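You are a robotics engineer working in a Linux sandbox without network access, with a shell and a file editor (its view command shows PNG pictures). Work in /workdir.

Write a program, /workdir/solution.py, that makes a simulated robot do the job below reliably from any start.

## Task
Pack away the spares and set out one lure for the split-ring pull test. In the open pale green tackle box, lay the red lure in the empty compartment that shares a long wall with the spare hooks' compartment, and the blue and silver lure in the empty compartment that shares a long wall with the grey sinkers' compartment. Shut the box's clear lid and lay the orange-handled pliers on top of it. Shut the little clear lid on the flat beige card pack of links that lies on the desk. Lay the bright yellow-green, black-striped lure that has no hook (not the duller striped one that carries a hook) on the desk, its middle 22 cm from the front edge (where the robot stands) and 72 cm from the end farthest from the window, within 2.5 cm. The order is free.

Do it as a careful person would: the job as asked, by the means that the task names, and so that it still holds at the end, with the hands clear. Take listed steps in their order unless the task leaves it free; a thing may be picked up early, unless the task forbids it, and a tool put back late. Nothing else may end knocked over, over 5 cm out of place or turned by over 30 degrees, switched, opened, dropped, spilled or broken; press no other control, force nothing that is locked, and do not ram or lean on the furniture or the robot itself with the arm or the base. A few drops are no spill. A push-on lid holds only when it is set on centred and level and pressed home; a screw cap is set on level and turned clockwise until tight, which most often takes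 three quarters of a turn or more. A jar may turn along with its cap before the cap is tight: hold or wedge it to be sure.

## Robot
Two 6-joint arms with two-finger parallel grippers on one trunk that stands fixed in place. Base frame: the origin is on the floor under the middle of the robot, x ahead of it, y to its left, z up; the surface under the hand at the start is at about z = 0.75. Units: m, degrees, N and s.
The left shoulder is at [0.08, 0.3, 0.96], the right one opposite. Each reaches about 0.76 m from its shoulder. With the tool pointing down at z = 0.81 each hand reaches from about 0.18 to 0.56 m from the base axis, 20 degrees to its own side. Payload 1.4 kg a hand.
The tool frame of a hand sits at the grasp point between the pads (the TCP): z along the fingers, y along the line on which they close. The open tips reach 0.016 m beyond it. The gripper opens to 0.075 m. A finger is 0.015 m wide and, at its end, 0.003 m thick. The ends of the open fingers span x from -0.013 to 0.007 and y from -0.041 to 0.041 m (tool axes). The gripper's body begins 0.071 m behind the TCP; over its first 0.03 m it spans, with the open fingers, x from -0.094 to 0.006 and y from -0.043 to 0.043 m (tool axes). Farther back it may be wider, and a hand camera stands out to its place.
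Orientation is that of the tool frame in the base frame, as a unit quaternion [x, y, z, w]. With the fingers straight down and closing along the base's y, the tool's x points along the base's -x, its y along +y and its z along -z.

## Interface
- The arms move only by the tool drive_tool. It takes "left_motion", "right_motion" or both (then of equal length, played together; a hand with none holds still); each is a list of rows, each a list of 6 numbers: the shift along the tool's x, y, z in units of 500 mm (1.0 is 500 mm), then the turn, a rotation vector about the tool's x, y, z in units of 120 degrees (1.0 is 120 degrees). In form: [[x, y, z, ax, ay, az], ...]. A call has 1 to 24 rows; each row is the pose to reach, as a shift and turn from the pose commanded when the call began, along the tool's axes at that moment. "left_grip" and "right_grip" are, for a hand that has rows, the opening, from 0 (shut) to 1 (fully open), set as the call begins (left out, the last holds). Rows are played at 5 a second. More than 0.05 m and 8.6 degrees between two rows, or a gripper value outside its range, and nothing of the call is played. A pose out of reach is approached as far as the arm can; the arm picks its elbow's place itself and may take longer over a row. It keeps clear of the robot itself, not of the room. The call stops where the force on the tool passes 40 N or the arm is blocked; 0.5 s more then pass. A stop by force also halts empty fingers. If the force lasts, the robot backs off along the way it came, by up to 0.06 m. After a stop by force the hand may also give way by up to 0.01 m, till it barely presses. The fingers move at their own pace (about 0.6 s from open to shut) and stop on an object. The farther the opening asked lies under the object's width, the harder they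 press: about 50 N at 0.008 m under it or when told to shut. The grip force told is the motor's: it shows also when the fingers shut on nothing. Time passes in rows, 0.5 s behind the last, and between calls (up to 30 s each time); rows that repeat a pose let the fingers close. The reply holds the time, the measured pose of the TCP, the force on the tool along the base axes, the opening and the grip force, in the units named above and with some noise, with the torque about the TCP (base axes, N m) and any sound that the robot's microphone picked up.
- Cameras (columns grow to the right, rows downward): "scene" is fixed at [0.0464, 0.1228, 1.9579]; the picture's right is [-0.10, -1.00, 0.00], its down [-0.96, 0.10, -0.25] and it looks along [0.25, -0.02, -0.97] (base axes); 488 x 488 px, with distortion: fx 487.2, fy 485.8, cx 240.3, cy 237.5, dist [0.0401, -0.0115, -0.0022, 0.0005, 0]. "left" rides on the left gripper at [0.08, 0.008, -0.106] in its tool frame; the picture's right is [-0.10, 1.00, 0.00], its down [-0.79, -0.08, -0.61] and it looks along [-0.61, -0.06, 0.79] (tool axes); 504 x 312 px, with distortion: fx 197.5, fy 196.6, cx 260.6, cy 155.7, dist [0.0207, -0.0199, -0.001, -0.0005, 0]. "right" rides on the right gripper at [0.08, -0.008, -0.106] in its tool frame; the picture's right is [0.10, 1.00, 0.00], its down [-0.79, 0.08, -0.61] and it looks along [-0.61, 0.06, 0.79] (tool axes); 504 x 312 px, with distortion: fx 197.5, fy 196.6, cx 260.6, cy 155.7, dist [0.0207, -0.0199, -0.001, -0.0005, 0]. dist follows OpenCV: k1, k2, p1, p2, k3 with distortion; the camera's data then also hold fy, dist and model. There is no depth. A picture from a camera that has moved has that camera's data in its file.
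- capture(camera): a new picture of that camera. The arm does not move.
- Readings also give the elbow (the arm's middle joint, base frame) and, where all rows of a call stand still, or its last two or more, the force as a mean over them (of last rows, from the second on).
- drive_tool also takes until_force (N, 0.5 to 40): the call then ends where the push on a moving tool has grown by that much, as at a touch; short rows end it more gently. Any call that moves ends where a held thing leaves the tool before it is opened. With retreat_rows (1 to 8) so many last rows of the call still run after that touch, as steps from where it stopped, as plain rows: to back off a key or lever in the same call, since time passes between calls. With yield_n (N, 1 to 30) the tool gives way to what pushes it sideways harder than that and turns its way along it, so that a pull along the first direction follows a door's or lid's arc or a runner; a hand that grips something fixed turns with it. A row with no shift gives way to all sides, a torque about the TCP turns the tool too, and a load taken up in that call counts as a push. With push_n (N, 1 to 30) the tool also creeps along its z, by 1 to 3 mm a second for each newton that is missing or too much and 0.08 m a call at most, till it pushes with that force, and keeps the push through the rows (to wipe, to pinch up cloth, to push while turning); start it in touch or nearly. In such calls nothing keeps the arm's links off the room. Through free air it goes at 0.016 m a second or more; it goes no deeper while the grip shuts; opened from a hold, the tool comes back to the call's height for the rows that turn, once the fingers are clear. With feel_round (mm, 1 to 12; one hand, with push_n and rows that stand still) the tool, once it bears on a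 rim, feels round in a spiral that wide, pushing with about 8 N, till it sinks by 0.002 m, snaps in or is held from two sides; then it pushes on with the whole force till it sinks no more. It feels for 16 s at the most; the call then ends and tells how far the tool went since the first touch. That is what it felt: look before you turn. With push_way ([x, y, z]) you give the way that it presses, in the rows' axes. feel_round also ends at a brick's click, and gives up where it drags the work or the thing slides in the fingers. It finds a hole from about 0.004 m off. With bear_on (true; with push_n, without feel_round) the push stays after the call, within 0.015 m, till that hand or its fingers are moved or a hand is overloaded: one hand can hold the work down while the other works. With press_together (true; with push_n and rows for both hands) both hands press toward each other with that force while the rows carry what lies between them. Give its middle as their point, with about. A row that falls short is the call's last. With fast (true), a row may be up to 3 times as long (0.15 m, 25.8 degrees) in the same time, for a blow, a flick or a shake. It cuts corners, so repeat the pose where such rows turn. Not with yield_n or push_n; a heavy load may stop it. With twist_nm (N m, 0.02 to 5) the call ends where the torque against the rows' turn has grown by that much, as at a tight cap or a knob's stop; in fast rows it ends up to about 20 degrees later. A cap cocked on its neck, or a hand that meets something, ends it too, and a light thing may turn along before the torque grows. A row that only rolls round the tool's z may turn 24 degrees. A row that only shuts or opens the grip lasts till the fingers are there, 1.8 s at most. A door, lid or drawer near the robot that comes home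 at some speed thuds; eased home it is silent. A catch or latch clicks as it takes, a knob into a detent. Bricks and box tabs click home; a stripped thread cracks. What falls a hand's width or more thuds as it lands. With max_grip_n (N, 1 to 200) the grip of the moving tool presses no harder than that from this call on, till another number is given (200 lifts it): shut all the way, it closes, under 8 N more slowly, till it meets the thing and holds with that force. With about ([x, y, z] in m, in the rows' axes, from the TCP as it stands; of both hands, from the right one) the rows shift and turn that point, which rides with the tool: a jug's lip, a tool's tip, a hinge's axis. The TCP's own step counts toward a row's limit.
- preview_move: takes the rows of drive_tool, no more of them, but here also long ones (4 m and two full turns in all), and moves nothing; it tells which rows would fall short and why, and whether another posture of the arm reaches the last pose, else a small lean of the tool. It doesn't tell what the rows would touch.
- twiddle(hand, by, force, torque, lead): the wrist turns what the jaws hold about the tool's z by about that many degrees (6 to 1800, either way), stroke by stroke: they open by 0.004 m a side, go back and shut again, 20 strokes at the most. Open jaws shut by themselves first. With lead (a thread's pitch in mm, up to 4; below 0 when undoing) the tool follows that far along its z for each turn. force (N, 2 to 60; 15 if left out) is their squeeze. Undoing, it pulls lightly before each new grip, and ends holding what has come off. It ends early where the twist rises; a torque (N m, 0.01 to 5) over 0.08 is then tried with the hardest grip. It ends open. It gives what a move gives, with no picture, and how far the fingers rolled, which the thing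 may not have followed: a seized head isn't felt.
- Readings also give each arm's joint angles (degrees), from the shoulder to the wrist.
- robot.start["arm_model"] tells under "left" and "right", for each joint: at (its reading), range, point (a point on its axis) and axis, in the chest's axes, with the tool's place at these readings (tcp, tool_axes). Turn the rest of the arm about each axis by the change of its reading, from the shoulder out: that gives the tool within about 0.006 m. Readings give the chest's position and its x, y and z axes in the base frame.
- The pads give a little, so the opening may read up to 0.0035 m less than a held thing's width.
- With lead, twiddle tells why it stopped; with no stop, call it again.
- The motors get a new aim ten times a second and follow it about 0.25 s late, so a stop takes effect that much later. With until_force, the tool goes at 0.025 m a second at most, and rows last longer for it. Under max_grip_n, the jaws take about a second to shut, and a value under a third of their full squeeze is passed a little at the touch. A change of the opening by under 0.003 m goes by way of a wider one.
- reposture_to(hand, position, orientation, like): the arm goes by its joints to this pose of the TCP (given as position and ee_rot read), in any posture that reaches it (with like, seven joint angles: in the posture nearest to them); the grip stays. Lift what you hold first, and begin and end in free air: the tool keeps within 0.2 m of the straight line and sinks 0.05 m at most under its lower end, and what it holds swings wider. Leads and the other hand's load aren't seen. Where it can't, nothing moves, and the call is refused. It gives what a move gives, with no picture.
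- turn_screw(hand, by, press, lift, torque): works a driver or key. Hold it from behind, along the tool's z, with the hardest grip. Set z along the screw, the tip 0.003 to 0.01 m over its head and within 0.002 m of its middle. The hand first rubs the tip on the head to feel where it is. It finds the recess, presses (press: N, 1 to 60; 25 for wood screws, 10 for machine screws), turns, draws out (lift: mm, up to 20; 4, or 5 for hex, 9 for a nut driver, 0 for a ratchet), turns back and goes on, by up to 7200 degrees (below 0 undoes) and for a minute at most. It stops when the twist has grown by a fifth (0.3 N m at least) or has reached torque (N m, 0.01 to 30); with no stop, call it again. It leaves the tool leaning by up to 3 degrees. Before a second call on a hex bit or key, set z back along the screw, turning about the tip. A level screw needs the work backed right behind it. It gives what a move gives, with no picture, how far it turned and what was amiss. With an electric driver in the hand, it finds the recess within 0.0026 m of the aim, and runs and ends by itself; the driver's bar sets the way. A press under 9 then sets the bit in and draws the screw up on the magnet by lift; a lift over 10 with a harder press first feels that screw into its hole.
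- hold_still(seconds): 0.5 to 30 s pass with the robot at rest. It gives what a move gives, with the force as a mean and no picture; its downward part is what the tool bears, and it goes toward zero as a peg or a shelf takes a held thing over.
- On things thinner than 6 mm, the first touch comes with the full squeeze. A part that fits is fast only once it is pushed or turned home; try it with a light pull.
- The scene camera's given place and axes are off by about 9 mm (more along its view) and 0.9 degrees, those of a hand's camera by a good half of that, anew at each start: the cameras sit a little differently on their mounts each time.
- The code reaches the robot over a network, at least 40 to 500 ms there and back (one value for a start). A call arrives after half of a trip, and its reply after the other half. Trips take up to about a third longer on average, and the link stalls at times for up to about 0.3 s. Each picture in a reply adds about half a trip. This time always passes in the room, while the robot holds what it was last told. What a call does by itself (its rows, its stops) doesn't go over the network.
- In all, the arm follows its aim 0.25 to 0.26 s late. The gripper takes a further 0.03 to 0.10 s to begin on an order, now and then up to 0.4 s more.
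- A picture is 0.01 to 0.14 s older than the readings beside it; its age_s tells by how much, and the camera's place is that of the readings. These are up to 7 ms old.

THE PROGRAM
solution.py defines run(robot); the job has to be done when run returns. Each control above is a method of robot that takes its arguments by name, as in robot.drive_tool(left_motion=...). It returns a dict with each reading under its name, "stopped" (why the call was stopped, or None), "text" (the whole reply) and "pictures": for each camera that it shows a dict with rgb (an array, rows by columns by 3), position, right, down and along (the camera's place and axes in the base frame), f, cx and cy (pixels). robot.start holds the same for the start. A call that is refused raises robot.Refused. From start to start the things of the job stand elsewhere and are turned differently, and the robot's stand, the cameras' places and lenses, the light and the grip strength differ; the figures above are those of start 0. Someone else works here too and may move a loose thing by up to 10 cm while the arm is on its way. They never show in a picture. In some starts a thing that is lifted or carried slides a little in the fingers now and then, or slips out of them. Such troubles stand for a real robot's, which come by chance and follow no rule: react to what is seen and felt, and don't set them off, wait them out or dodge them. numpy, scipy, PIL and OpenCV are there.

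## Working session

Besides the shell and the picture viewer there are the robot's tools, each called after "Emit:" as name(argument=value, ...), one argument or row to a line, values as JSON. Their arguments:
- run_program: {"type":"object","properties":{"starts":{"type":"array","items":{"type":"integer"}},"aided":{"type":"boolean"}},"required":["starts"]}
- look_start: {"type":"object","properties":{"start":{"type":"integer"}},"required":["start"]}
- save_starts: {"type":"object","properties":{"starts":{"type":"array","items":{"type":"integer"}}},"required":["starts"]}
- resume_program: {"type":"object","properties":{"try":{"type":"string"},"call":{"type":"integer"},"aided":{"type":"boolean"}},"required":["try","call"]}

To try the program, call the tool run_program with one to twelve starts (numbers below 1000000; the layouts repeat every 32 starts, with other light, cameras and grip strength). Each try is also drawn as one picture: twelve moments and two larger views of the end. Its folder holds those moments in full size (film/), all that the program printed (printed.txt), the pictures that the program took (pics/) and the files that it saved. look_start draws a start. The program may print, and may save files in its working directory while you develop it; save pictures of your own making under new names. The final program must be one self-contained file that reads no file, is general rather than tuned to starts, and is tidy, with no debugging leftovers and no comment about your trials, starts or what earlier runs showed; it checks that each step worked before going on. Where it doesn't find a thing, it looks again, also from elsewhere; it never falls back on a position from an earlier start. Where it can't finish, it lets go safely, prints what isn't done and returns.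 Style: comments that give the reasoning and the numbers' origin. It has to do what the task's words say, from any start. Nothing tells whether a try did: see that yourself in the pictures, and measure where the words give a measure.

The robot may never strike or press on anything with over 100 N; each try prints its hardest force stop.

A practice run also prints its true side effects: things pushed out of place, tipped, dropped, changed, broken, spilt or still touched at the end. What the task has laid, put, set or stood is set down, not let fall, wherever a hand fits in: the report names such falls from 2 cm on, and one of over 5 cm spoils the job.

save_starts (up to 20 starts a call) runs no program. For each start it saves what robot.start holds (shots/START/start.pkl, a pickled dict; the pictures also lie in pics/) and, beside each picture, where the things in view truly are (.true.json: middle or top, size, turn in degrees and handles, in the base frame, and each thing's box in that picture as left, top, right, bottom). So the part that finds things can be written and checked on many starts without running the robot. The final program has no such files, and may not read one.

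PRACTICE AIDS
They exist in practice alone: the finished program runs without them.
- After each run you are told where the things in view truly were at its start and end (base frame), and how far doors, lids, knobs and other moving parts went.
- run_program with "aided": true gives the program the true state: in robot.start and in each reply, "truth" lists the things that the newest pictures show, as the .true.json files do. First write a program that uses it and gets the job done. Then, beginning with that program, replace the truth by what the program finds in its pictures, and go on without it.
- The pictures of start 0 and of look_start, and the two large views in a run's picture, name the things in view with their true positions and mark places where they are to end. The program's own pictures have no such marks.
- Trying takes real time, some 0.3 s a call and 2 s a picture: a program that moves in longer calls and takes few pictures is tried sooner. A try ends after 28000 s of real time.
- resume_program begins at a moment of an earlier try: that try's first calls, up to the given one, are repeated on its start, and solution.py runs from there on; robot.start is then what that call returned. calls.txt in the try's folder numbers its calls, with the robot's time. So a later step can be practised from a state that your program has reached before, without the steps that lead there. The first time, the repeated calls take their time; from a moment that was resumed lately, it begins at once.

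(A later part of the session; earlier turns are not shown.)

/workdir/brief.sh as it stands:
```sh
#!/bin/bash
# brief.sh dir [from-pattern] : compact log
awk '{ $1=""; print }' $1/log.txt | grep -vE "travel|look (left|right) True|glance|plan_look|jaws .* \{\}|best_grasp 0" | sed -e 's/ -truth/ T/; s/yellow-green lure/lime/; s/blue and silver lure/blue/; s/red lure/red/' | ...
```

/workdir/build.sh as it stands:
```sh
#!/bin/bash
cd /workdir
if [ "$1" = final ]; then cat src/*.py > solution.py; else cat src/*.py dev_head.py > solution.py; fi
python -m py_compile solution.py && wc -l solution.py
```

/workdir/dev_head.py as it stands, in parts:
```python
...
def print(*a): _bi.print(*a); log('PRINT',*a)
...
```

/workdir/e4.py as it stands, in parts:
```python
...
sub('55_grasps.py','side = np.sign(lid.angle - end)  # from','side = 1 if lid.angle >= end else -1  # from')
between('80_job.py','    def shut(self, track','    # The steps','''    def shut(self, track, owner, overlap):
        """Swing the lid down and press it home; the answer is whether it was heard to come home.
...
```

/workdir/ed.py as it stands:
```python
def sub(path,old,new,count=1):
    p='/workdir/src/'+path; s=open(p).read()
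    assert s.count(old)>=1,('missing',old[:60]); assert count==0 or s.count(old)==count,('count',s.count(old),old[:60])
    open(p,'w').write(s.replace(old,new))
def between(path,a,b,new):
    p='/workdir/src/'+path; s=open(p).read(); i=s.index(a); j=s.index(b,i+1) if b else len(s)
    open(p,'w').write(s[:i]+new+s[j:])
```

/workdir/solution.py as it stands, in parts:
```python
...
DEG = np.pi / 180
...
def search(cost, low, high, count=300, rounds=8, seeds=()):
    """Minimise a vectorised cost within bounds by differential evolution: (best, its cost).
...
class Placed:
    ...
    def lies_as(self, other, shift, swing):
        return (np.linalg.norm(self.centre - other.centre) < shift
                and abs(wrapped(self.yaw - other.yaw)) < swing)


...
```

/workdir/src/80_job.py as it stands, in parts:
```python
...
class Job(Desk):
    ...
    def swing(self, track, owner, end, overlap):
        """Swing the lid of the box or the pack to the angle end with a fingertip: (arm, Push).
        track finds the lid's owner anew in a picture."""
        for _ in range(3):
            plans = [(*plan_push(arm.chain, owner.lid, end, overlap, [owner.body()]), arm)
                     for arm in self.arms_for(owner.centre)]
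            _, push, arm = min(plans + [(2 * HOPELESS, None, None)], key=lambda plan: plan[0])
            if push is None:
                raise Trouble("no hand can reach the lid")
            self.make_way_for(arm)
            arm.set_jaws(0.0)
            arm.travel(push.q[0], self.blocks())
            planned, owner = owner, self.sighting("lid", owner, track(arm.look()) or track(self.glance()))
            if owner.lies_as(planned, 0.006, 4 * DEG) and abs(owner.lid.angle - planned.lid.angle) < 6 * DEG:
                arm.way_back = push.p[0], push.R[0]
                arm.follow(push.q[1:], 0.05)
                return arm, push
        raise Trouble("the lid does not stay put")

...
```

View /workdir/v/a.png

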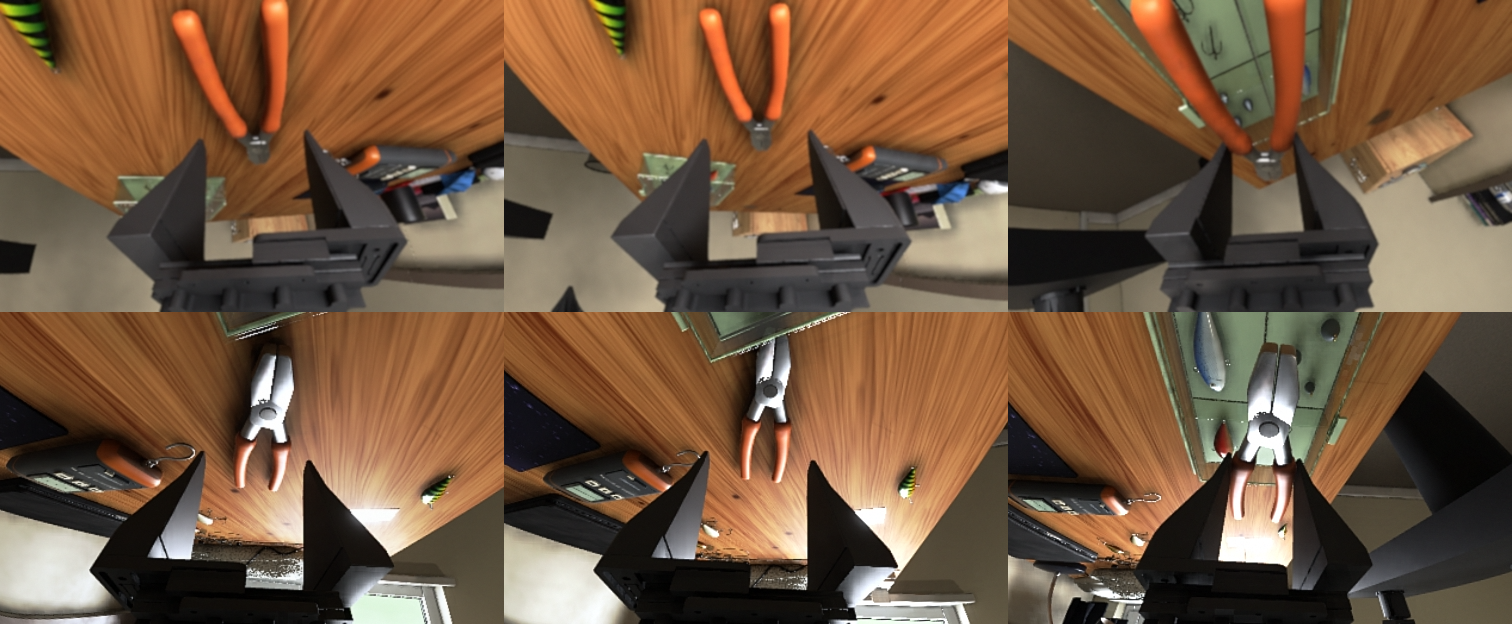

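Emit:
run_program(
  starts=[49,50,51,52,53,54,55],
)

```text
start 49: the program ran to its end; ended at 378 s after 128 calls; force stops 0; side effects: none; picture: runs/021_start49/film.png
truly, at the start (base frame, m): red lure middle [0.296, 0.011, 0.756], turned 48.0 degrees; back left tackle box compartment top [0.434, -0.131, 0.753], turned -90.0 degrees; blue lure middle [0.341, -0.445, 0.756], turned -16.0 degrees; back right tackle box compartment top [0.434, -0.229, 0.753], turned -90.0 degrees; tackle box lid middle [0.478, -0.18, 0.858], turned to 95.0 degrees (shut 0.0, open 115.0); link pack lid middle [0.41, 0.247, 0.782], turned to 100.0 degrees (shut 0.0, open 170.0); pliers middle [0.473, 0.105, 0.758], turned -115.0 degrees; tackle box middle [0.399, -0.18, 0.768], turned -90.0 degrees; lime lure middle [0.335, 0.153, 0.756], turned -90.0 degrees; desk front top [0.385, 0.02, 0.75], turned -90.0 degrees; link pack catch middle [0.41, 0.247, 0.801], turned to -0.0 degrees (shut 0.0, open 30.0); large sinker middle [0.352, -0.252, 0.765], turned -90.0 degrees; small link pack middle [0.4, 0.25, 0.754], turned -90.0 degrees; middle sinker middle [0.375, -0.23, 0.764], turned -90.0 degrees; tackle box catch middle [0.476, -0.18, 0.931], turned to -0.0 degrees (shut 0.0, open 30.0); small sinker middle [0.355, -0.205, 0.762], turned -90.0 degrees
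truly, at the end (base frame, m): red lure middle [0.443, -0.123, 0.759], turned 84.0 degrees; back left tackle box compartment top [0.434, -0.131, 0.753], turned -90.0 degrees; blue lure middle [0.441, -0.227, 0.759], turned -88.0 degrees; back right tackle box compartment top [0.434, -0.229, 0.753], turned -90.0 degrees; tackle box lid middle [0.399, -0.18, 0.788], turned to -0.0 degrees (shut 0.0, open 115.0); link pack lid middle [0.442, 0.245, 0.76], turned to -0.0 degrees (shut 0.0, open 170.0); pliers middle [0.393, -0.178, 0.797], turned -90.0 degrees; tackle box middle [0.399, -0.18, 0.768], turned -90.0 degrees; lime lure middle [0.472, 0.124, 0.756], turned -91.0 degrees; desk front top [0.385, 0.02, 0.75], turned -90.0 degrees
truly, parts that move: tackle box lid turns from 0 (shut) to 115 (open) degrees: 95 at the start, -0 to 115 on the way, -0 at the end; link pack lid turns from 0 (shut) to 170 (open) degrees: 100 at the start, -0 to 100 on the way, -0 at the end; link pack catch turns from 0 (shut) to 30 (open) degrees: -0 at the start, -0 to -0 on the way, -0 at the end; tackle box catch turns from 0 (shut) to 30 (open) degrees: -0 at the start, -0 to -0 on the way, -0 at the end; scale hook turns from -100 (shut) to 100 (open) degrees: -0.1 at the start, -0.1 to -0.1 on the way, -0.1 at the end; battery lid turns from 0 (shut) to 120 (open) degrees: -0 at the start, -0 to -0 on the way, -0 at the end; scale power button slides from 0 (shut) to 2 (open) mm: -0 at the start, -0 to -0 on the way, -0 at the end; scale unit button slides from 0 (shut) to 2 (open) mm: -0 at the start, -0 to -0 on the way, -0 at the end

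start 50: the program ran to its end; ended at 408 s after 126 calls; force stops 0; side effects: none; picture: runs/021_start50/film.png
truly, at the start (base frame, m): red lure middle [0.416, 0.027, 0.756], turned -24.0 degrees; back left tackle box compartment top [0.532, -0.105, 0.753], turned -84.0 degrees; blue lure middle [0.469, -0.408, 0.756], turned -1.0 degrees; back right tackle box compartment top [0.542, -0.203, 0.753], turned -84.0 degrees; tackle box lid middle [0.581, -0.149, 0.858], turned to 95.0 degrees (shut 0.0, open 115.0); link pack lid middle [0.51, 0.297, 0.782], turned to 100.0 degrees (shut 0.0, open 170.0); pliers middle [0.609, 0.101, 0.758], turned 65.0 degrees; tackle box middle [0.502, -0.157, 0.768], turned -84.0 degrees; lime lure middle [0.454, 0.179, 0.756], turned -90.0 degrees; desk front top [0.485, 0.07, 0.75], turned -90.0 degrees; large sinker middle [0.462, -0.233, 0.765], turned -84.0 degrees; small link pack middle [0.5, 0.3, 0.754], turned -90.0 degrees; middle sinker middle [0.483, -0.209, 0.764], turned -84.0 degrees; small sinker middle [0.461, -0.186, 0.762], turned -84.0 degrees; tackle box catch middle [0.578, -0.15, 0.931], turned to -0.0 degrees (shut 0.0, open 30.0); scale hook middle [0.681, 0.067, 0.757], turned to -0.1 degrees (shut -100.0, open 100.0)
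truly, at the end (base frame, m): red lure middle [0.534, -0.106, 0.759], turned 100.0 degrees; back left tackle box compartment top [0.531, -0.105, 0.753], turned -85.0 degrees; blue lure middle [0.548, -0.204, 0.759], turned -85.0 degrees; back right tackle box compartment top [0.54, -0.203, 0.753], turned -85.0 degrees; tackle box lid middle [0.501, -0.157, 0.788], turned to -0.0 degrees (shut 0.0, open 115.0); link pack lid middle [0.543, 0.298, 0.76], turned to -0.0 degrees (shut 0.0, open 170.0); pliers middle [0.488, -0.143, 0.797], turned -117.0 degrees; tackle box middle [0.501, -0.157, 0.768], turned -85.0 degrees; lime lure middle [0.571, 0.171, 0.756], turned 102.0 degrees; desk front top [0.485, 0.07, 0.75], turned -90.0 degrees; laptop charger middle [0.425, 0.89, 0.8], turned -90.0 degrees
truly, parts that move: tackle box lid turns from 0 (shut) to 115 (open) degrees: 95 at the start, -0 to 115 on the way, -0 at the end; link pack lid turns from 0 (shut) to 170 (open) degrees: 100 at the start, -0 to 100 on the way, -0 at the end; tackle box catch turns from 0 (shut) to 30 (open) degrees: -0 at the start, -0 to 5.2 on the way, -0 at the end; scale hook turns from -100 (shut) to 100 (open) degrees: -0.1 at the start, -0.1 to -0.1 on the way, -0.1 at the end; battery lid turns from 0 (shut) to 120 (open) degrees: -0 at the start, -0 to -0 on the way, -0 at the end; scale power button slides from 0 (shut) to 2 (open) mm: -0 at the start, -0 to -0 on the way, -0 at the end; scale unit button slides from 0 (shut) to 2 (open) mm: -0 at the start, -0 to -0 on the way, -0 at the end; link pack catch turns from 0 (shut) to 30 (open) degrees: -0 at the start, -0 to -0 on the way, -0 at the end

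start 51: the program ran to its end; ended at 399 s after 128 calls; force stops 0; side effects: none; picture: runs/021_start51/film.png
truly, at the start (base frame, m): red lure middle [0.412, 0.038, 0.756], turned -90.0 degrees; back left tackle box compartment top [0.47, -0.062, 0.753], turned -10.0 degrees; blue lure middle [0.462, -0.286, 0.756], turned 147.0 degrees; back right tackle box compartment top [0.566, -0.079, 0.753], turned -10.0 degrees; tackle box lid middle [0.526, -0.027, 0.858], turned to 95.0 degrees (shut 0.0, open 115.0); link pack lid middle [0.51, 0.297, 0.782], turned to 100.0 degrees (shut 0.0, open 170.0); pliers middle [0.564, 0.109, 0.758], turned -79.0 degrees; tackle box middle [0.512, -0.105, 0.768], turned -10.0 degrees; lime lure middle [0.44, 0.187, 0.756], turned -90.0 degrees; desk front top [0.485, 0.07, 0.75], turned -90.0 degrees; small link pack middle [0.5, 0.3, 0.754], turned -90.0 degrees; treble hook middle [0.437, -0.129, 0.76], turned 0.0 degrees; large sinker middle [0.574, -0.164, 0.765], turned -10.0 degrees; middle sinker middle [0.557, -0.138, 0.764], turned -10.0 degrees; tackle box catch middle [0.526, -0.029, 0.931], turned to -0.0 degrees (shut 0.0, open 30.0); scale hook middle [0.681, 0.067, 0.757], turned to -0.1 degrees (shut -100.0, open 100.0)
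truly, at the end (base frame, m): red lure middle [0.478, -0.064, 0.759], turned 178.0 degrees; back left tackle box compartment top [0.47, -0.065, 0.753], turned -10.0 degrees; blue lure middle [0.573, -0.078, 0.759], turned 162.0 degrees; back right tackle box compartment top [0.566, -0.082, 0.753], turned -10.0 degrees; tackle box lid middle [0.512, -0.108, 0.788], turned to -0.0 degrees (shut 0.0, open 115.0); link pack lid middle [0.542, 0.296, 0.76], turned to -0.0 degrees (shut 0.0, open 170.0); pliers middle [0.499, -0.104, 0.797], turned -7.0 degrees; tackle box middle [0.512, -0.108, 0.768], turned -10.0 degrees; lime lure middle [0.571, 0.17, 0.756], turned 91.0 degrees; desk front top [0.485, 0.07, 0.75], turned -90.0 degrees; laptop charger middle [0.425, 0.89, 0.8], turned -90.0 degrees
truly, parts that move: tackle box lid turns from 0 (shut) to 115 (open) degrees: 95 at the start, -0 to 95.3 on the way, -0 at the end; link pack lid turns from 0 (shut) to 170 (open) degrees: 100 at the start, -0 to 100 on the way, -0 at the end; tackle box catch turns from 0 (shut) to 30 (open) degrees: -0 at the start, -0 to 4.5 on the way, -0 at the end; scale hook turns from -100 (shut) to 100 (open) degrees: -0.1 at the start, -0.1 to -0.1 on the way, -0.1 at the end; battery lid turns from 0 (shut) to 120 (open) degrees: -0 at the start, -0 to -0 on the way, -0 at the end; scale power button slides from 0 (shut) to 2 (open) mm: -0 at the start, -0 to -0 on the way, -0 at the end; scale unit button slides from 0 (shut) to 2 (open) mm: -0 at the start, -0 to -0 on the way, -0 at the end; scale ring turns from -100 (shut) to 100 (open) degrees: 15.1 at the start, 15.1 to 15.1 on the way, 15.1 at the end

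start 52: the program ran to its end; ended at 405 s after 125 calls; force stops 0; side effects: none; picture: runs/021_start52/film.png
truly, at the start (base frame, m): red lure middle [0.366, 0.052, 0.756], turned 93.0 degrees; back left tackle box compartment top [0.456, -0.121, 0.753], turned -110.0 degrees; blue lure middle [0.408, -0.333, 0.756], turned 4.0 degrees; back right tackle box compartment top [0.422, -0.213, 0.753], turned -110.0 degrees; tackle box lid middle [0.481, -0.182, 0.858], turned to 95.0 degrees (shut 0.0, open 115.0); link pack lid middle [0.46, 0.297, 0.782], turned to 100.0 degrees (shut 0.0, open 170.0); pliers middle [0.564, 0.147, 0.758], turned 44.0 degrees; tackle box middle [0.406, -0.155, 0.768], turned -110.0 degrees; lime lure middle [0.413, 0.178, 0.756], turned -90.0 degrees; desk front top [0.435, 0.07, 0.75], turned -90.0 degrees; small link pack middle [0.45, 0.3, 0.754], turned -90.0 degrees; large sinker middle [0.337, -0.206, 0.765], turned -110.0 degrees; middle sinker middle [0.366, -0.193, 0.764], turned -110.0 degrees; small sinker middle [0.356, -0.163, 0.762], turned -110.0 degrees; tackle box catch middle [0.478, -0.181, 0.931], turned to -0.0 degrees (shut 0.0, open 30.0); treble hook middle [0.392, -0.112, 0.76], turned -130.0 degrees
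truly, at the end (base frame, m): red lure middle [0.458, -0.122, 0.759], turned 70.0 degrees; back left tackle box compartment top [0.453, -0.119, 0.753], turned -109.0 degrees; blue lure middle [0.421, -0.218, 0.759], turned 67.0 degrees; back right tackle box compartment top [0.421, -0.211, 0.753], turned -109.0 degrees; tackle box lid middle [0.404, -0.154, 0.788], turned to -0.0 degrees (shut 0.0, open 115.0); link pack lid middle [0.492, 0.296, 0.76], turned to -0.0 degrees (shut 0.0, open 170.0); pliers middle [0.395, -0.138, 0.797], turned -95.0 degrees; tackle box middle [0.404, -0.154, 0.768], turned -109.0 degrees; lime lure middle [0.524, 0.166, 0.756], turned 92.0 degrees; desk front top [0.435, 0.07, 0.75], turned -90.0 degrees; small link pack middle [0.456, 0.301, 0.754], turned -92.0 degrees
truly, parts that move: tackle box lid turns from 0 (shut) to 115 (open) degrees: 95 at the start, -0 to 110.6 on the way, -0 at the end; link pack lid turns from 0 (shut) to 170 (open) degrees: 100 at the start, -0 to 100 on the way, -0 at the end; tackle box catch turns from 0 (shut) to 30 (open) degrees: -0 at the start, -0 to 6.9 on the way, -0 at the end; scale hook turns from -100 (shut) to 100 (open) degrees: -0.1 at the start, -0.1 to -0.1 on the way, -0.1 at the end; battery lid turns from 0 (shut) to 120 (open) degrees: -0 at the start, -0 to -0 on the way, -0 at the end; scale power button slides from 0 (shut) to 2 (open) mm: -0 at the start, -0 to -0 on the way, -0 at the end; scale zero button slides from 0 (shut) to 2 (open) mm: -0 at the start, -0 to -0 on the way, -0 at the end; link pack catch turns from 0 (shut) to 30 (open) degrees: -0 at the start, -0 to -0 on the way, -0 at the end

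start 53: the program ran to its end; ended at 485 s after 137 calls; force stops 0; side effects: none; picture: runs/021_start53/film.png
truly, at the start (base frame, m): red lure middle [0.402, 0.033, 0.756], turned -173.0 degrees; back left tackle box compartment top [0.439, -0.116, 0.753], turned 10.0 degrees; blue lure middle [0.451, -0.418, 0.756], turned 88.0 degrees; back right tackle box compartment top [0.535, -0.099, 0.753], turned 10.0 degrees; tackle box lid middle [0.479, -0.064, 0.858], turned to 95.0 degrees (shut 0.0, open 115.0); link pack lid middle [0.51, 0.247, 0.782], turned to 100.0 degrees (shut 0.0, open 170.0); pliers middle [0.558, 0.093, 0.758], turned -7.0 degrees; tackle box middle [0.493, -0.142, 0.768], turned 10.0 degrees; lime lure middle [0.438, 0.119, 0.756], turned -90.0 degrees; desk front top [0.485, 0.02, 0.75], turned -90.0 degrees; treble hook middle [0.431, -0.191, 0.76], turned 20.0 degrees; small link pack middle [0.5, 0.25, 0.754], turned -90.0 degrees; middle sinker middle [0.547, -0.157, 0.764], turned 10.0 degrees; large sinker middle [0.572, -0.175, 0.765], turned 10.0 degrees; tackle box catch middle [0.479, -0.066, 0.931], turned to -0.0 degrees (shut 0.0, open 30.0); shad lure middle [0.784, 0.231, 0.757], turned -99.0 degrees
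truly, at the end (base frame, m): red lure middle [0.437, -0.112, 0.759], turned -175.0 degrees; back left tackle box compartment top [0.44, -0.117, 0.753], turned 11.0 degrees; blue lure middle [0.54, -0.093, 0.759], turned -175.0 degrees; back right tackle box compartment top [0.536, -0.099, 0.753], turned 11.0 degrees; tackle box lid middle [0.494, -0.142, 0.788], turned to -0.0 degrees (shut 0.0, open 115.0); link pack lid middle [0.541, 0.246, 0.76], turned to -0.0 degrees (shut 0.0, open 170.0); pliers middle [0.489, -0.141, 0.797], turned -2.0 degrees; tackle box middle [0.494, -0.143, 0.768], turned 11.0 degrees; lime lure middle [0.571, 0.12, 0.756], turned 90.0 degrees; desk front top [0.485, 0.02, 0.75], turned -90.0 degrees; laptop charger middle [0.425, 0.84, 0.8], turned -90.0 degrees
truly, parts that move: tackle box lid turns from 0 (shut) to 115 (open) degrees: 95 at the start, -0 to 95.3 on the way, -0 at the end; link pack lid turns from 0 (shut) to 170 (open) degrees: 100 at the start, -0 to 100 on the way, -0 at the end; tackle box catch turns from 0 (shut) to 30 (open) degrees: -0 at the start, -0 to 4.1 on the way, -0 at the end; scale hook turns from -100 (shut) to 100 (open) degrees: -0.1 at the start, -0.1 to -0.1 on the way, -0.1 at the end; battery lid turns from 0 (shut) to 120 (open) degrees: -0 at the start, -0 to -0 on the way, -0 at the end; scale unit button slides from 0 (shut) to 2 (open) mm: -0 at the start, -0 to -0 on the way, -0 at the end; scale zero button slides from 0 (shut) to 2 (open) mm: -0 at the start, -0 to -0 on the way, -0 at the end; scale ring turns from -100 (shut) to 100 (open) degrees: 15.1 at the start, 15.1 to 15.1 on the way, 15.1 at the end
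Trouble: the lid does not stay put.

start 54: the program ran to its end; ended at 451 s after 140 calls; force stops 0; side effects: none; picture: runs/021_start54/film.png
truly, at the start (base frame, m): red lure middle [0.3, 0.129, 0.756], turned 5.0 degrees; back left tackle box compartment top [0.394, 0.015, 0.753], turned -69.0 degrees; blue lure middle [0.346, -0.305, 0.756], turned 105.0 degrees; back right tackle box compartment top [0.429, -0.077, 0.753], turned -69.0 degrees; tackle box lid middle [0.453, -0.015, 0.858], turned to 95.0 degrees (shut 0.0, open 115.0); link pack lid middle [0.41, 0.347, 0.782], turned to 100.0 degrees (shut 0.0, open 170.0); pliers middle [0.415, 0.194, 0.758], turned -102.0 degrees; tackle box middle [0.379, -0.043, 0.768], turned -69.0 degrees; lime lure middle [0.34, 0.228, 0.756], turned -90.0 degrees; desk front top [0.385, 0.12, 0.75], turned -90.0 degrees; link pack catch middle [0.41, 0.347, 0.801], turned to -0.0 degrees (shut 0.0, open 30.0); small link pack middle [0.4, 0.35, 0.754], turned -90.0 degrees; large sinker middle [0.361, -0.127, 0.765], turned -69.0 degrees; middle sinker middle [0.374, -0.099, 0.764], turned -69.0 degrees; small sinker middle [0.347, -0.082, 0.762], turned -69.0 degrees; scale hook middle [0.581, 0.117, 0.757], turned to -0.1 degrees (shut -100.0, open 100.0)
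truly, at the end (base frame, m): red lure middle [0.399, 0.02, 0.759], turned -67.0 degrees; back left tackle box compartment top [0.392, 0.013, 0.753], turned -69.0 degrees; blue lure middle [0.435, -0.072, 0.759], turned -65.0 degrees; back right tackle box compartment top [0.428, -0.078, 0.753], turned -69.0 degrees; tackle box lid middle [0.378, -0.045, 0.788], turned to -0.0 degrees (shut 0.0, open 115.0); link pack lid middle [0.44, 0.347, 0.76], turned to -0.0 degrees (shut 0.0, open 170.0); pliers middle [0.372, -0.047, 0.797], turned -66.0 degrees; tackle box middle [0.378, -0.045, 0.768], turned -69.0 degrees; lime lure middle [0.469, 0.218, 0.756], turned -90.0 degrees; desk front top [0.385, 0.12, 0.75], turned -90.0 degrees; small link pack middle [0.404, 0.351, 0.754], turned -91.0 degrees; small breakaway link middle [0.434, 0.334, 0.753], turned 29.0 degrees
truly, parts that move: tackle box lid turns from 0 (shut) to 115 (open) degrees: 95 at the start, -0 to 110.1 on the way, -0 at the end; link pack lid turns from 0 (shut) to 170 (open) degrees: 100 at the start, -0 to 100 on the way, -0 at the end; link pack catch turns from 0 (shut) to 30 (open) degrees: -0 at the start, -0 to -0 on the way, -0 at the end; scale hook turns from -100 (shut) to 100 (open) degrees: -0.1 at the start, -0.1 to -0.1 on the way, -0.1 at the end; tackle box catch turns from 0 (shut) to 30 (open) degrees: -0 at the start, -0 to 3.7 on the way, -0 at the end; battery lid turns from 0 (shut) to 120 (open) degrees: -0 at the start, -0 to -0 on the way, -0 at the end; scale power button slides from 0 (shut) to 2 (open) mm: -0 at the start, -0 to -0 on the way, -0 at the end; battery lid catch turns from 0 (shut) to 30 (open) degrees: -0 at the start, -0 to -0 on the way, -0 at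 the end

start 55: the program ran to its end; ended at 464 s after 132 calls; force stops 0; side effects: none; picture: runs/021_start55/film.png
truly, at the start (base frame, m): red lure middle [0.397, -0.012, 0.756], turned 52.0 degrees; back left tackle box compartment top [0.446, -0.12, 0.753], turned -3.0 degrees; blue lure middle [0.431, -0.293, 0.756], turned 133.0 degrees; back right tackle box compartment top [0.544, -0.126, 0.753], turned -3.0 degrees; tackle box lid middle [0.498, -0.079, 0.858], turned to 95.0 degrees (shut 0.0, open 115.0); link pack lid middle [0.51, 0.247, 0.782], turned to 100.0 degrees (shut 0.0, open 170.0); pliers middle [0.572, -0.012, 0.758], turned 23.0 degrees; tackle box middle [0.493, -0.158, 0.768], turned -3.0 degrees; lime lure middle [0.439, 0.151, 0.756], turned -90.0 degrees; desk front top [0.485, 0.02, 0.75], turned -90.0 degrees; treble hook middle [0.421, -0.191, 0.76], turned 7.0 degrees; small link pack middle [0.5, 0.25, 0.754], turned -90.0 degrees; treble hook middle [0.456, -0.183, 0.76], turned -23.0 degrees; small sinker middle [0.515, -0.203, 0.762], turned -3.0 degrees; middle sinker middle [0.541, -0.185, 0.764], turned -3.0 degrees; large sinker middle [0.562, -0.209, 0.765], turned -3.0 degrees
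truly, at the end (base frame, m): red lure middle [0.452, -0.117, 0.759], turned -1.0 degrees; back left tackle box compartment top [0.447, -0.121, 0.753], turned -3.0 degrees; blue lure middle [0.547, -0.124, 0.759], turned 177.0 degrees; back right tackle box compartment top [0.544, -0.127, 0.753], turned -3.0 degrees; tackle box lid middle [0.493, -0.159, 0.788], turned to -0.0 degrees (shut 0.0, open 115.0); link pack lid middle [0.542, 0.246, 0.76], turned to -0.0 degrees (shut 0.0, open 170.0); pliers middle [0.485, -0.16, 0.797], turned -3.0 degrees; tackle box middle [0.493, -0.159, 0.768], turned -3.0 degrees; lime lure middle [0.57, 0.12, 0.756], turned 92.0 degrees; desk front top [0.485, 0.02, 0.75], turned -90.0 degrees; laptop charger middle [0.425, 0.84, 0.8], turned -90.0 degrees
truly, parts that move: tackle box lid turns from 0 (shut) to 115 (open) degrees: 95 at the start, -0 to 95.5 on the way, -0 at the end; link pack lid turns from 0 (shut) to 170 (open) degrees: 100 at the start, -0 to 100 on the way, -0 at the end; tackle box catch turns from 0 (shut) to 30 (open) degrees: -0 at the start, -0 to 3.1 on the way, -0 at the end; scale hook turns from -100 (shut) to 100 (open) degrees: -0.1 at the start, -0.1 to -0.1 on the way, -0.1 at the end; battery lid turns from 0 (shut) to 120 (open) degrees: -0 at the start, -0 to -0 on the way, -0 at the end; scale power button slides from 0 (shut) to 2 (open) mm: -0 at the start, -0 to -0 on the way, -0 at the end; scale unit button slides from 0 (shut) to 2 (open) mm: -0 at the start, -0 to -0 on the way, -0 at the end; scale zero button slides from 0 (shut) to 2 (open) mm: -0 at the start, -0 to -0 on the way, -0 at the end
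```

```bash
cd /workdir && s=53; ls runs/021_start$s/pics/*.png | xargs -n1 basename | sed 's/.png//' | tail -34 | tr '\n' ' '; echo; grep capture runs/021_start$s/calls.txt | tail -34| awk '{printf "%s@%s ",$1,$2}'
```

```text
031_right 034_scene 037_right 040_right 042_right 052_right 059_right 062_right 064_right 073_right 080_right 083_scene 084_scene 088_right 092_right 097_right 101_scene 102_scene 103_scene 107_right 110_right 117_scene 120_left 122_left 130_left 131_scene 137_left 140_left 143_left 150_left 152_left 161_left 167_left 169_scene 
22@62.6 24@68.4 26@82.7 28@94.2 30@99.0 37@121.5 43@134.9 45@145.0 47@148.8 54@168.7 60@180.9 62@188.0 63@201.8 66@227.4 69@236.4 73@250.2 76@261.0 77@270.9 78@282.5 81@309.5 84@317.5 90@336.1 92@357.6 94@366.7 101@389.7 102@391.7 108@402.6 110@414.4 113@422.2 119@441.8 121@445.5 129@466.8 135@477.9 137@484.5 
```

```bash
cd /workdir && python - <<'EOF'
from PIL import Image
fs=['084_scene','088_right','092_right','097_right','107_right','110_right']
W=Image.new('RGB',(1512,624))
for i,f in enumerate(fs):
    im=Image.open('runs/021_start53/pics/'+f+'.png')
    if 'scene' in f: im=im.resize((312,312))
    W.paste(im,(504*(i%3),312*(i//3)))
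W.save('v/a.png')
EOF
```

```text
(no output)
```

View /workdir/v/a.png

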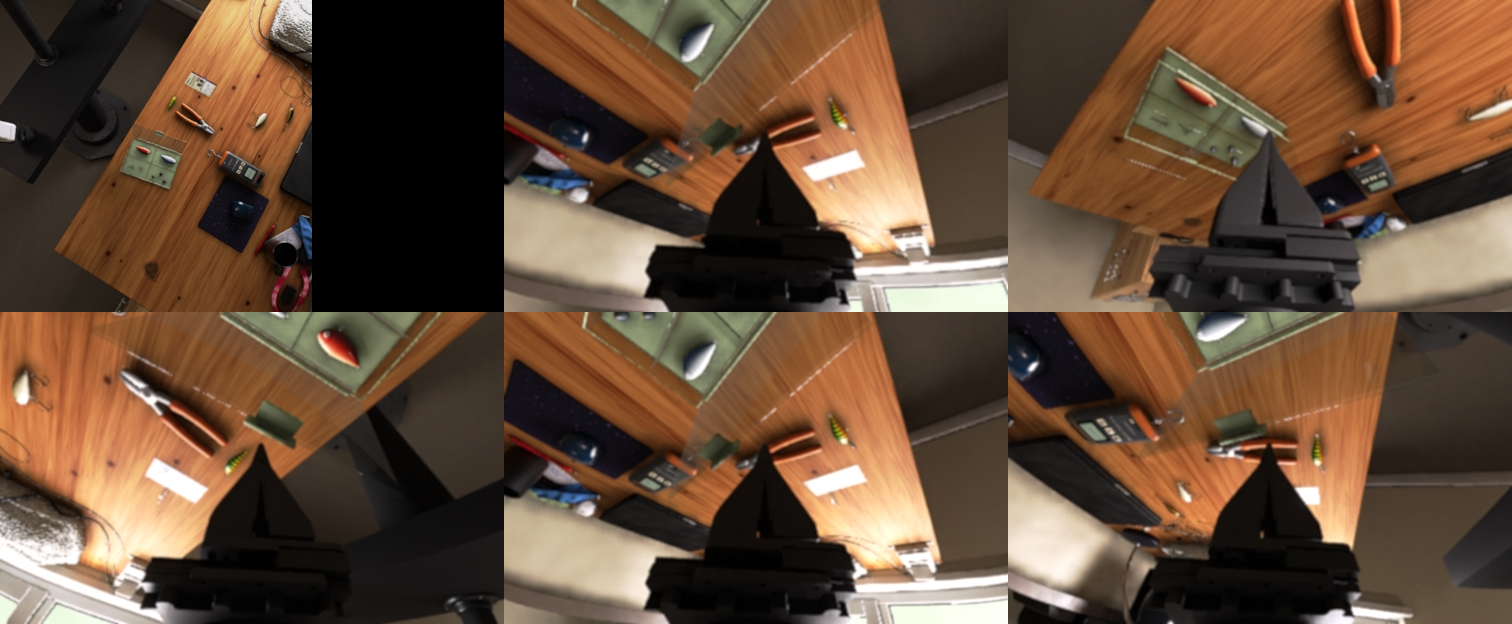

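```bash
cd /workdir && cp solution.py final_019.py && ./build.sh && grep -h "box (" runs/01[0-8]_*/log.txt | wc -l; grep -c "plan_push" runs/01[2-8]_*/log.txt | tr '\n' ' '
```

```text
2197 solution.py
536
runs/012_start10/log.txt:3 runs/012_start11/log.txt:3 runs/012_start12/log.txt:3 runs/012_start34/log.txt:5 runs/012_start4/log.txt:5 runs/012_start9/log.txt:5 runs/013_start13/log.txt:6 runs/013_start15/log.txt:5 runs/013_start16/log.txt:5 runs/013_start17/log.txt:6 runs/014_start16/log.txt:5 runs/014_start19/log.txt:2 runs/014_start20/log.txt:0 runs/014_start21/log.txt:0 runs/014_start22/log.txt:6 runs/014_start23/log.txt:0 runs/015_start19/log.txt:3 runs/015_start20/log.txt:5 runs/015_start21/log.txt:5 runs/015_start22/log.txt:23 runs/015_start23/log.txt:5 runs/016_start24/log.txt:5 runs/016_start25/log.txt:5 runs/016_start26/log.txt:5 runs/016_start27/log.txt:3 runs/016_start28/log.txt:5 runs/016_start29/log.txt:3 runs/018_start35/log.txt:3 runs/018_start36/log.txt:5 
```

Emit:
run_program(
  starts=[53],
  aided=true,
)

```text
start 53: the program ran to its end; ended at 460 s after 131 calls; force stops 0; side effects: none; picture: runs/022_start53/film.png
truly, at the start (base frame, m): red lure middle [0.402, 0.033, 0.756], turned -173.0 degrees; back left tackle box compartment top [0.439, -0.116, 0.753], turned 10.0 degrees; blue lure middle [0.451, -0.418, 0.756], turned 88.0 degrees; back right tackle box compartment top [0.535, -0.099, 0.753], turned 10.0 degrees; tackle box lid middle [0.479, -0.064, 0.858], turned to 95.0 degrees (shut 0.0, open 115.0); link pack lid middle [0.51, 0.247, 0.782], turned to 100.0 degrees (shut 0.0, open 170.0); pliers middle [0.558, 0.093, 0.758], turned -7.0 degrees; tackle box middle [0.493, -0.142, 0.768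], turned 10.0 degrees; lime lure middle [0.438, 0.119, 0.756], turned -90.0 degrees; desk front top [0.485, 0.02, 0.75], turned -90.0 degrees; treble hook middle [0.431, -0.191, 0.76], turned 20.0 degrees; small link pack middle [0.5, 0.25, 0.754], turned -90.0 degrees; middle sinker middle [0.547, -0.157, 0.764], turned 10.0 degrees; large sinker middle [0.572, -0.175, 0.765], turned 10.0 degrees; tackle box catch middle [0.479, -0.066, 0.931], turned to -0.0 degrees (shut 0.0, open 30.0); shad lure middle [0.784, 0.231, 0.757], turned -99.0 degrees
truly, at the end (base frame, m): red lure middle [0.432, -0.114, 0.759], turned -175.0 degrees; blue lure middle [0.534, -0.094, 0.759], turned -176.0 degrees; back right tackle box compartment top [0.536, -0.099, 0.753], turned 10.0 degrees; tackle box lid middle [0.495, -0.142, 0.788], turned to -0.0 degrees (shut 0.0, open 115.0); link pack lid middle [0.541, 0.246, 0.76], turned to -0.0 degrees (shut 0.0, open 170.0); pliers middle [0.484, -0.143, 0.797], turned 8.0 degrees; tackle box middle [0.495, -0.142, 0.768], turned 10.0 degrees; lime lure middle [0.572, 0.12, 0.756], turned 91.0 degrees; desk front top [0.485, 0.02, 0.75], turned -90.0 degrees
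truly, parts that move: tackle box lid turns from 0 (shut) to 115 (open) degrees: 95 at the start, -0 to 95.6 on the way, -0 at the end; link pack lid turns from 0 (shut) to 170 (open) degrees: 100 at the start, -0 to 100 on the way, -0 at the end; tackle box catch turns from 0 (shut) to 30 (open) degrees: -0 at the start, -0 to 4 on the way, -0 at the end; scale hook turns from -100 (shut) to 100 (open) degrees: -0.1 at the start, -0.1 to -0.1 on the way, -0.1 at the end; battery lid turns from 0 (shut) to 120 (open) degrees: -0 at the start, -0 to -0 on the way, -0 at the end; scale unit button slides from 0 (shut) to 2 (open) mm: -0 at the start, -0 to -0 on the way, -0 at the end; scale zero button slides from 0 (shut) to 2 (open) mm: -0 at the start, -0 to -0 on the way, -0 at the end; load stem slides from -1 (shut) to 6 (open) mm: -0 at the start, -0 to -0 on the way, -0 at the end
```

```bash
cd /workdir && cp final_019.py solution.py; W=150 ./brief.sh runs/022_start53 | sed -n '/= shut_box/,/lay_pliers/p' | grep -v spot; echo; python - <<'EOF'
import re,glob
import numpy as np
# box fits in the logs that are far from the run's usual offset to the truth
for f in sorted(glob.glob('runs/0[12][0-9]_*/log.txt')):
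    rows=[]
    for l in open(f):
        m=re.search(r"(c\d+).* box \('\(.*\)', '\((.*)\)', '\((.*)\)', '(.*)'\) -truth \((\S+) (\S+)\) \((\S+)\) (\S+)",l)
        if m: rows.append((m[1],float(m[3]),float(m[4]),float(m[5]),float(m[6]),float(m[7]),m[8]))
    if len(rows)<3: continue
    med=np.median([r[3:6] for r in rows],0)
    bad=[r for r in rows if np.hypot(r[3]-med[0],r[4]-med[1])>9 or abs(r[5]-med[2])>4]
    if bad and f>'runs/014': print(f,bad[:5])
EOF
```

```text
 c69 t212 ===== shut_box
 c71 t219 pack ('(503.2 250.8 750.0)', '(89.4)', '0.74') T (3.2 0.8) (-0.6)
 c71 t219 box ('(495.6 -143.9 750.0)', '(370.0)', '(96.0)', '0.70') T (0.6 -0.9) (-1.0) 95.6
 c72 t219 pack ('(503.2 250.8 750.0)', '(89.3)', '0.74') T (3.2 0.8) (-0.7)
 c72 t219 box ('(495.6 -143.9 750.0)', '(370.1)', '(96.0)', '0.70') T (0.6 -0.9) (-0.9) 95.6
 c72 t219 box ('(495.6 -143.9 750.0)', '(370.1)', '(96.0)', '0.70') T (0.6 -0.9) (-0.9) 95.6
 c72 t219 plan_push 0.04
 c72 t219 plan_push 1.73
 c75 t259 box ('(495.2 -135.9 750.0)', '(371.3)', '(96.0)', '0.49') T (0.2 7.1) (0.3) 95.6
 c75 t259 plan_push 0.04
 c75 t259 plan_push 2.07
 c78 t266 box ('(495.8 -140.1 750.0)', '(369.6)', '(96.0)', '0.77') T (0.8 2.9) (-1.4) 95.6
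 c80 t276 swung right (501.9 -189.8 805.1) miss (-0.4 -2.9 -6.1)
 c81 t278 call drive_tool ['heard: thud']
 c81 t278 glide right (501.9 -189.8 791.1) miss (-0.8 -3.2 -15.3) (-0.6 0.7 -0.0) F [-0.7, 0.3, 5.4] o 0.0
 c82 t280 glide right (501.9 -189.8 845.1) miss (3.5 -1.4 3.2) (-0.0 -1.2 0.1) F [-0.9, 1.0, -1.0] o 0.0
 c84 t285 pack ('(503.0 250.6 750.0)', '(89.4)', '0.74') T (3.0 0.6) (-0.6)
 c84 t285 box ('(495.4 -144.1 750.0)', '(370.0)', '(0.0)', '0.67') T (0.4 -1.1) (-1.0) -0.0
 c84 t285 box ('(495.3 -144.3 750.0)', '(370.1)', '(0.0)', '0.67') T (0.3 -1.3) (-0.9) -0.0
 c84 t285 ===== lay_pliers
```

```bash
cd /workdir && python - <<'EOF'
from ed import *
sub('80_job.py','''        track finds the lid's owner anew in a picture."""
''','''        track finds the lid's owner anew in a picture. overlap is how far the fingertip reaches over
        the lid's edge at first and at last; the plan holds if the lid is off by half of that."""
''')
sub('80_job.py','''            if owner.lies_as(planned, 0.006, 4 * DEG) and abs(owner.lid.angle - planned.lid.angle) < 6 * DEG:
''','''            if (owner.lies_as(planned, overlap[0] / 2, 4 * DEG)
                    and abs(owner.lid.angle - planned.lid.angle) < 6 * DEG):
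''')
EOF
./build.sh final; diff final_019.py solution.py
```

```text
2065 solution.py
1899c1899,1900
<         track finds the lid's owner anew in a picture."""
---
>         track finds the lid's owner anew in a picture. overlap is how far the fingertip reaches over
>         the lid's edge at first and at last; the plan holds if the lid is off by half of that."""
1910c1911,1912
<             if owner.lies_as(planned, 0.006, 4 * DEG) and abs(owner.lid.angle - planned.lid.angle) < 6 * DEG:
---
>             if (owner.lies_as(planned, overlap[0] / 2, 4 * DEG)
>                     and abs(owner.lid.angle - planned.lid.angle) < 6 * DEG):
```

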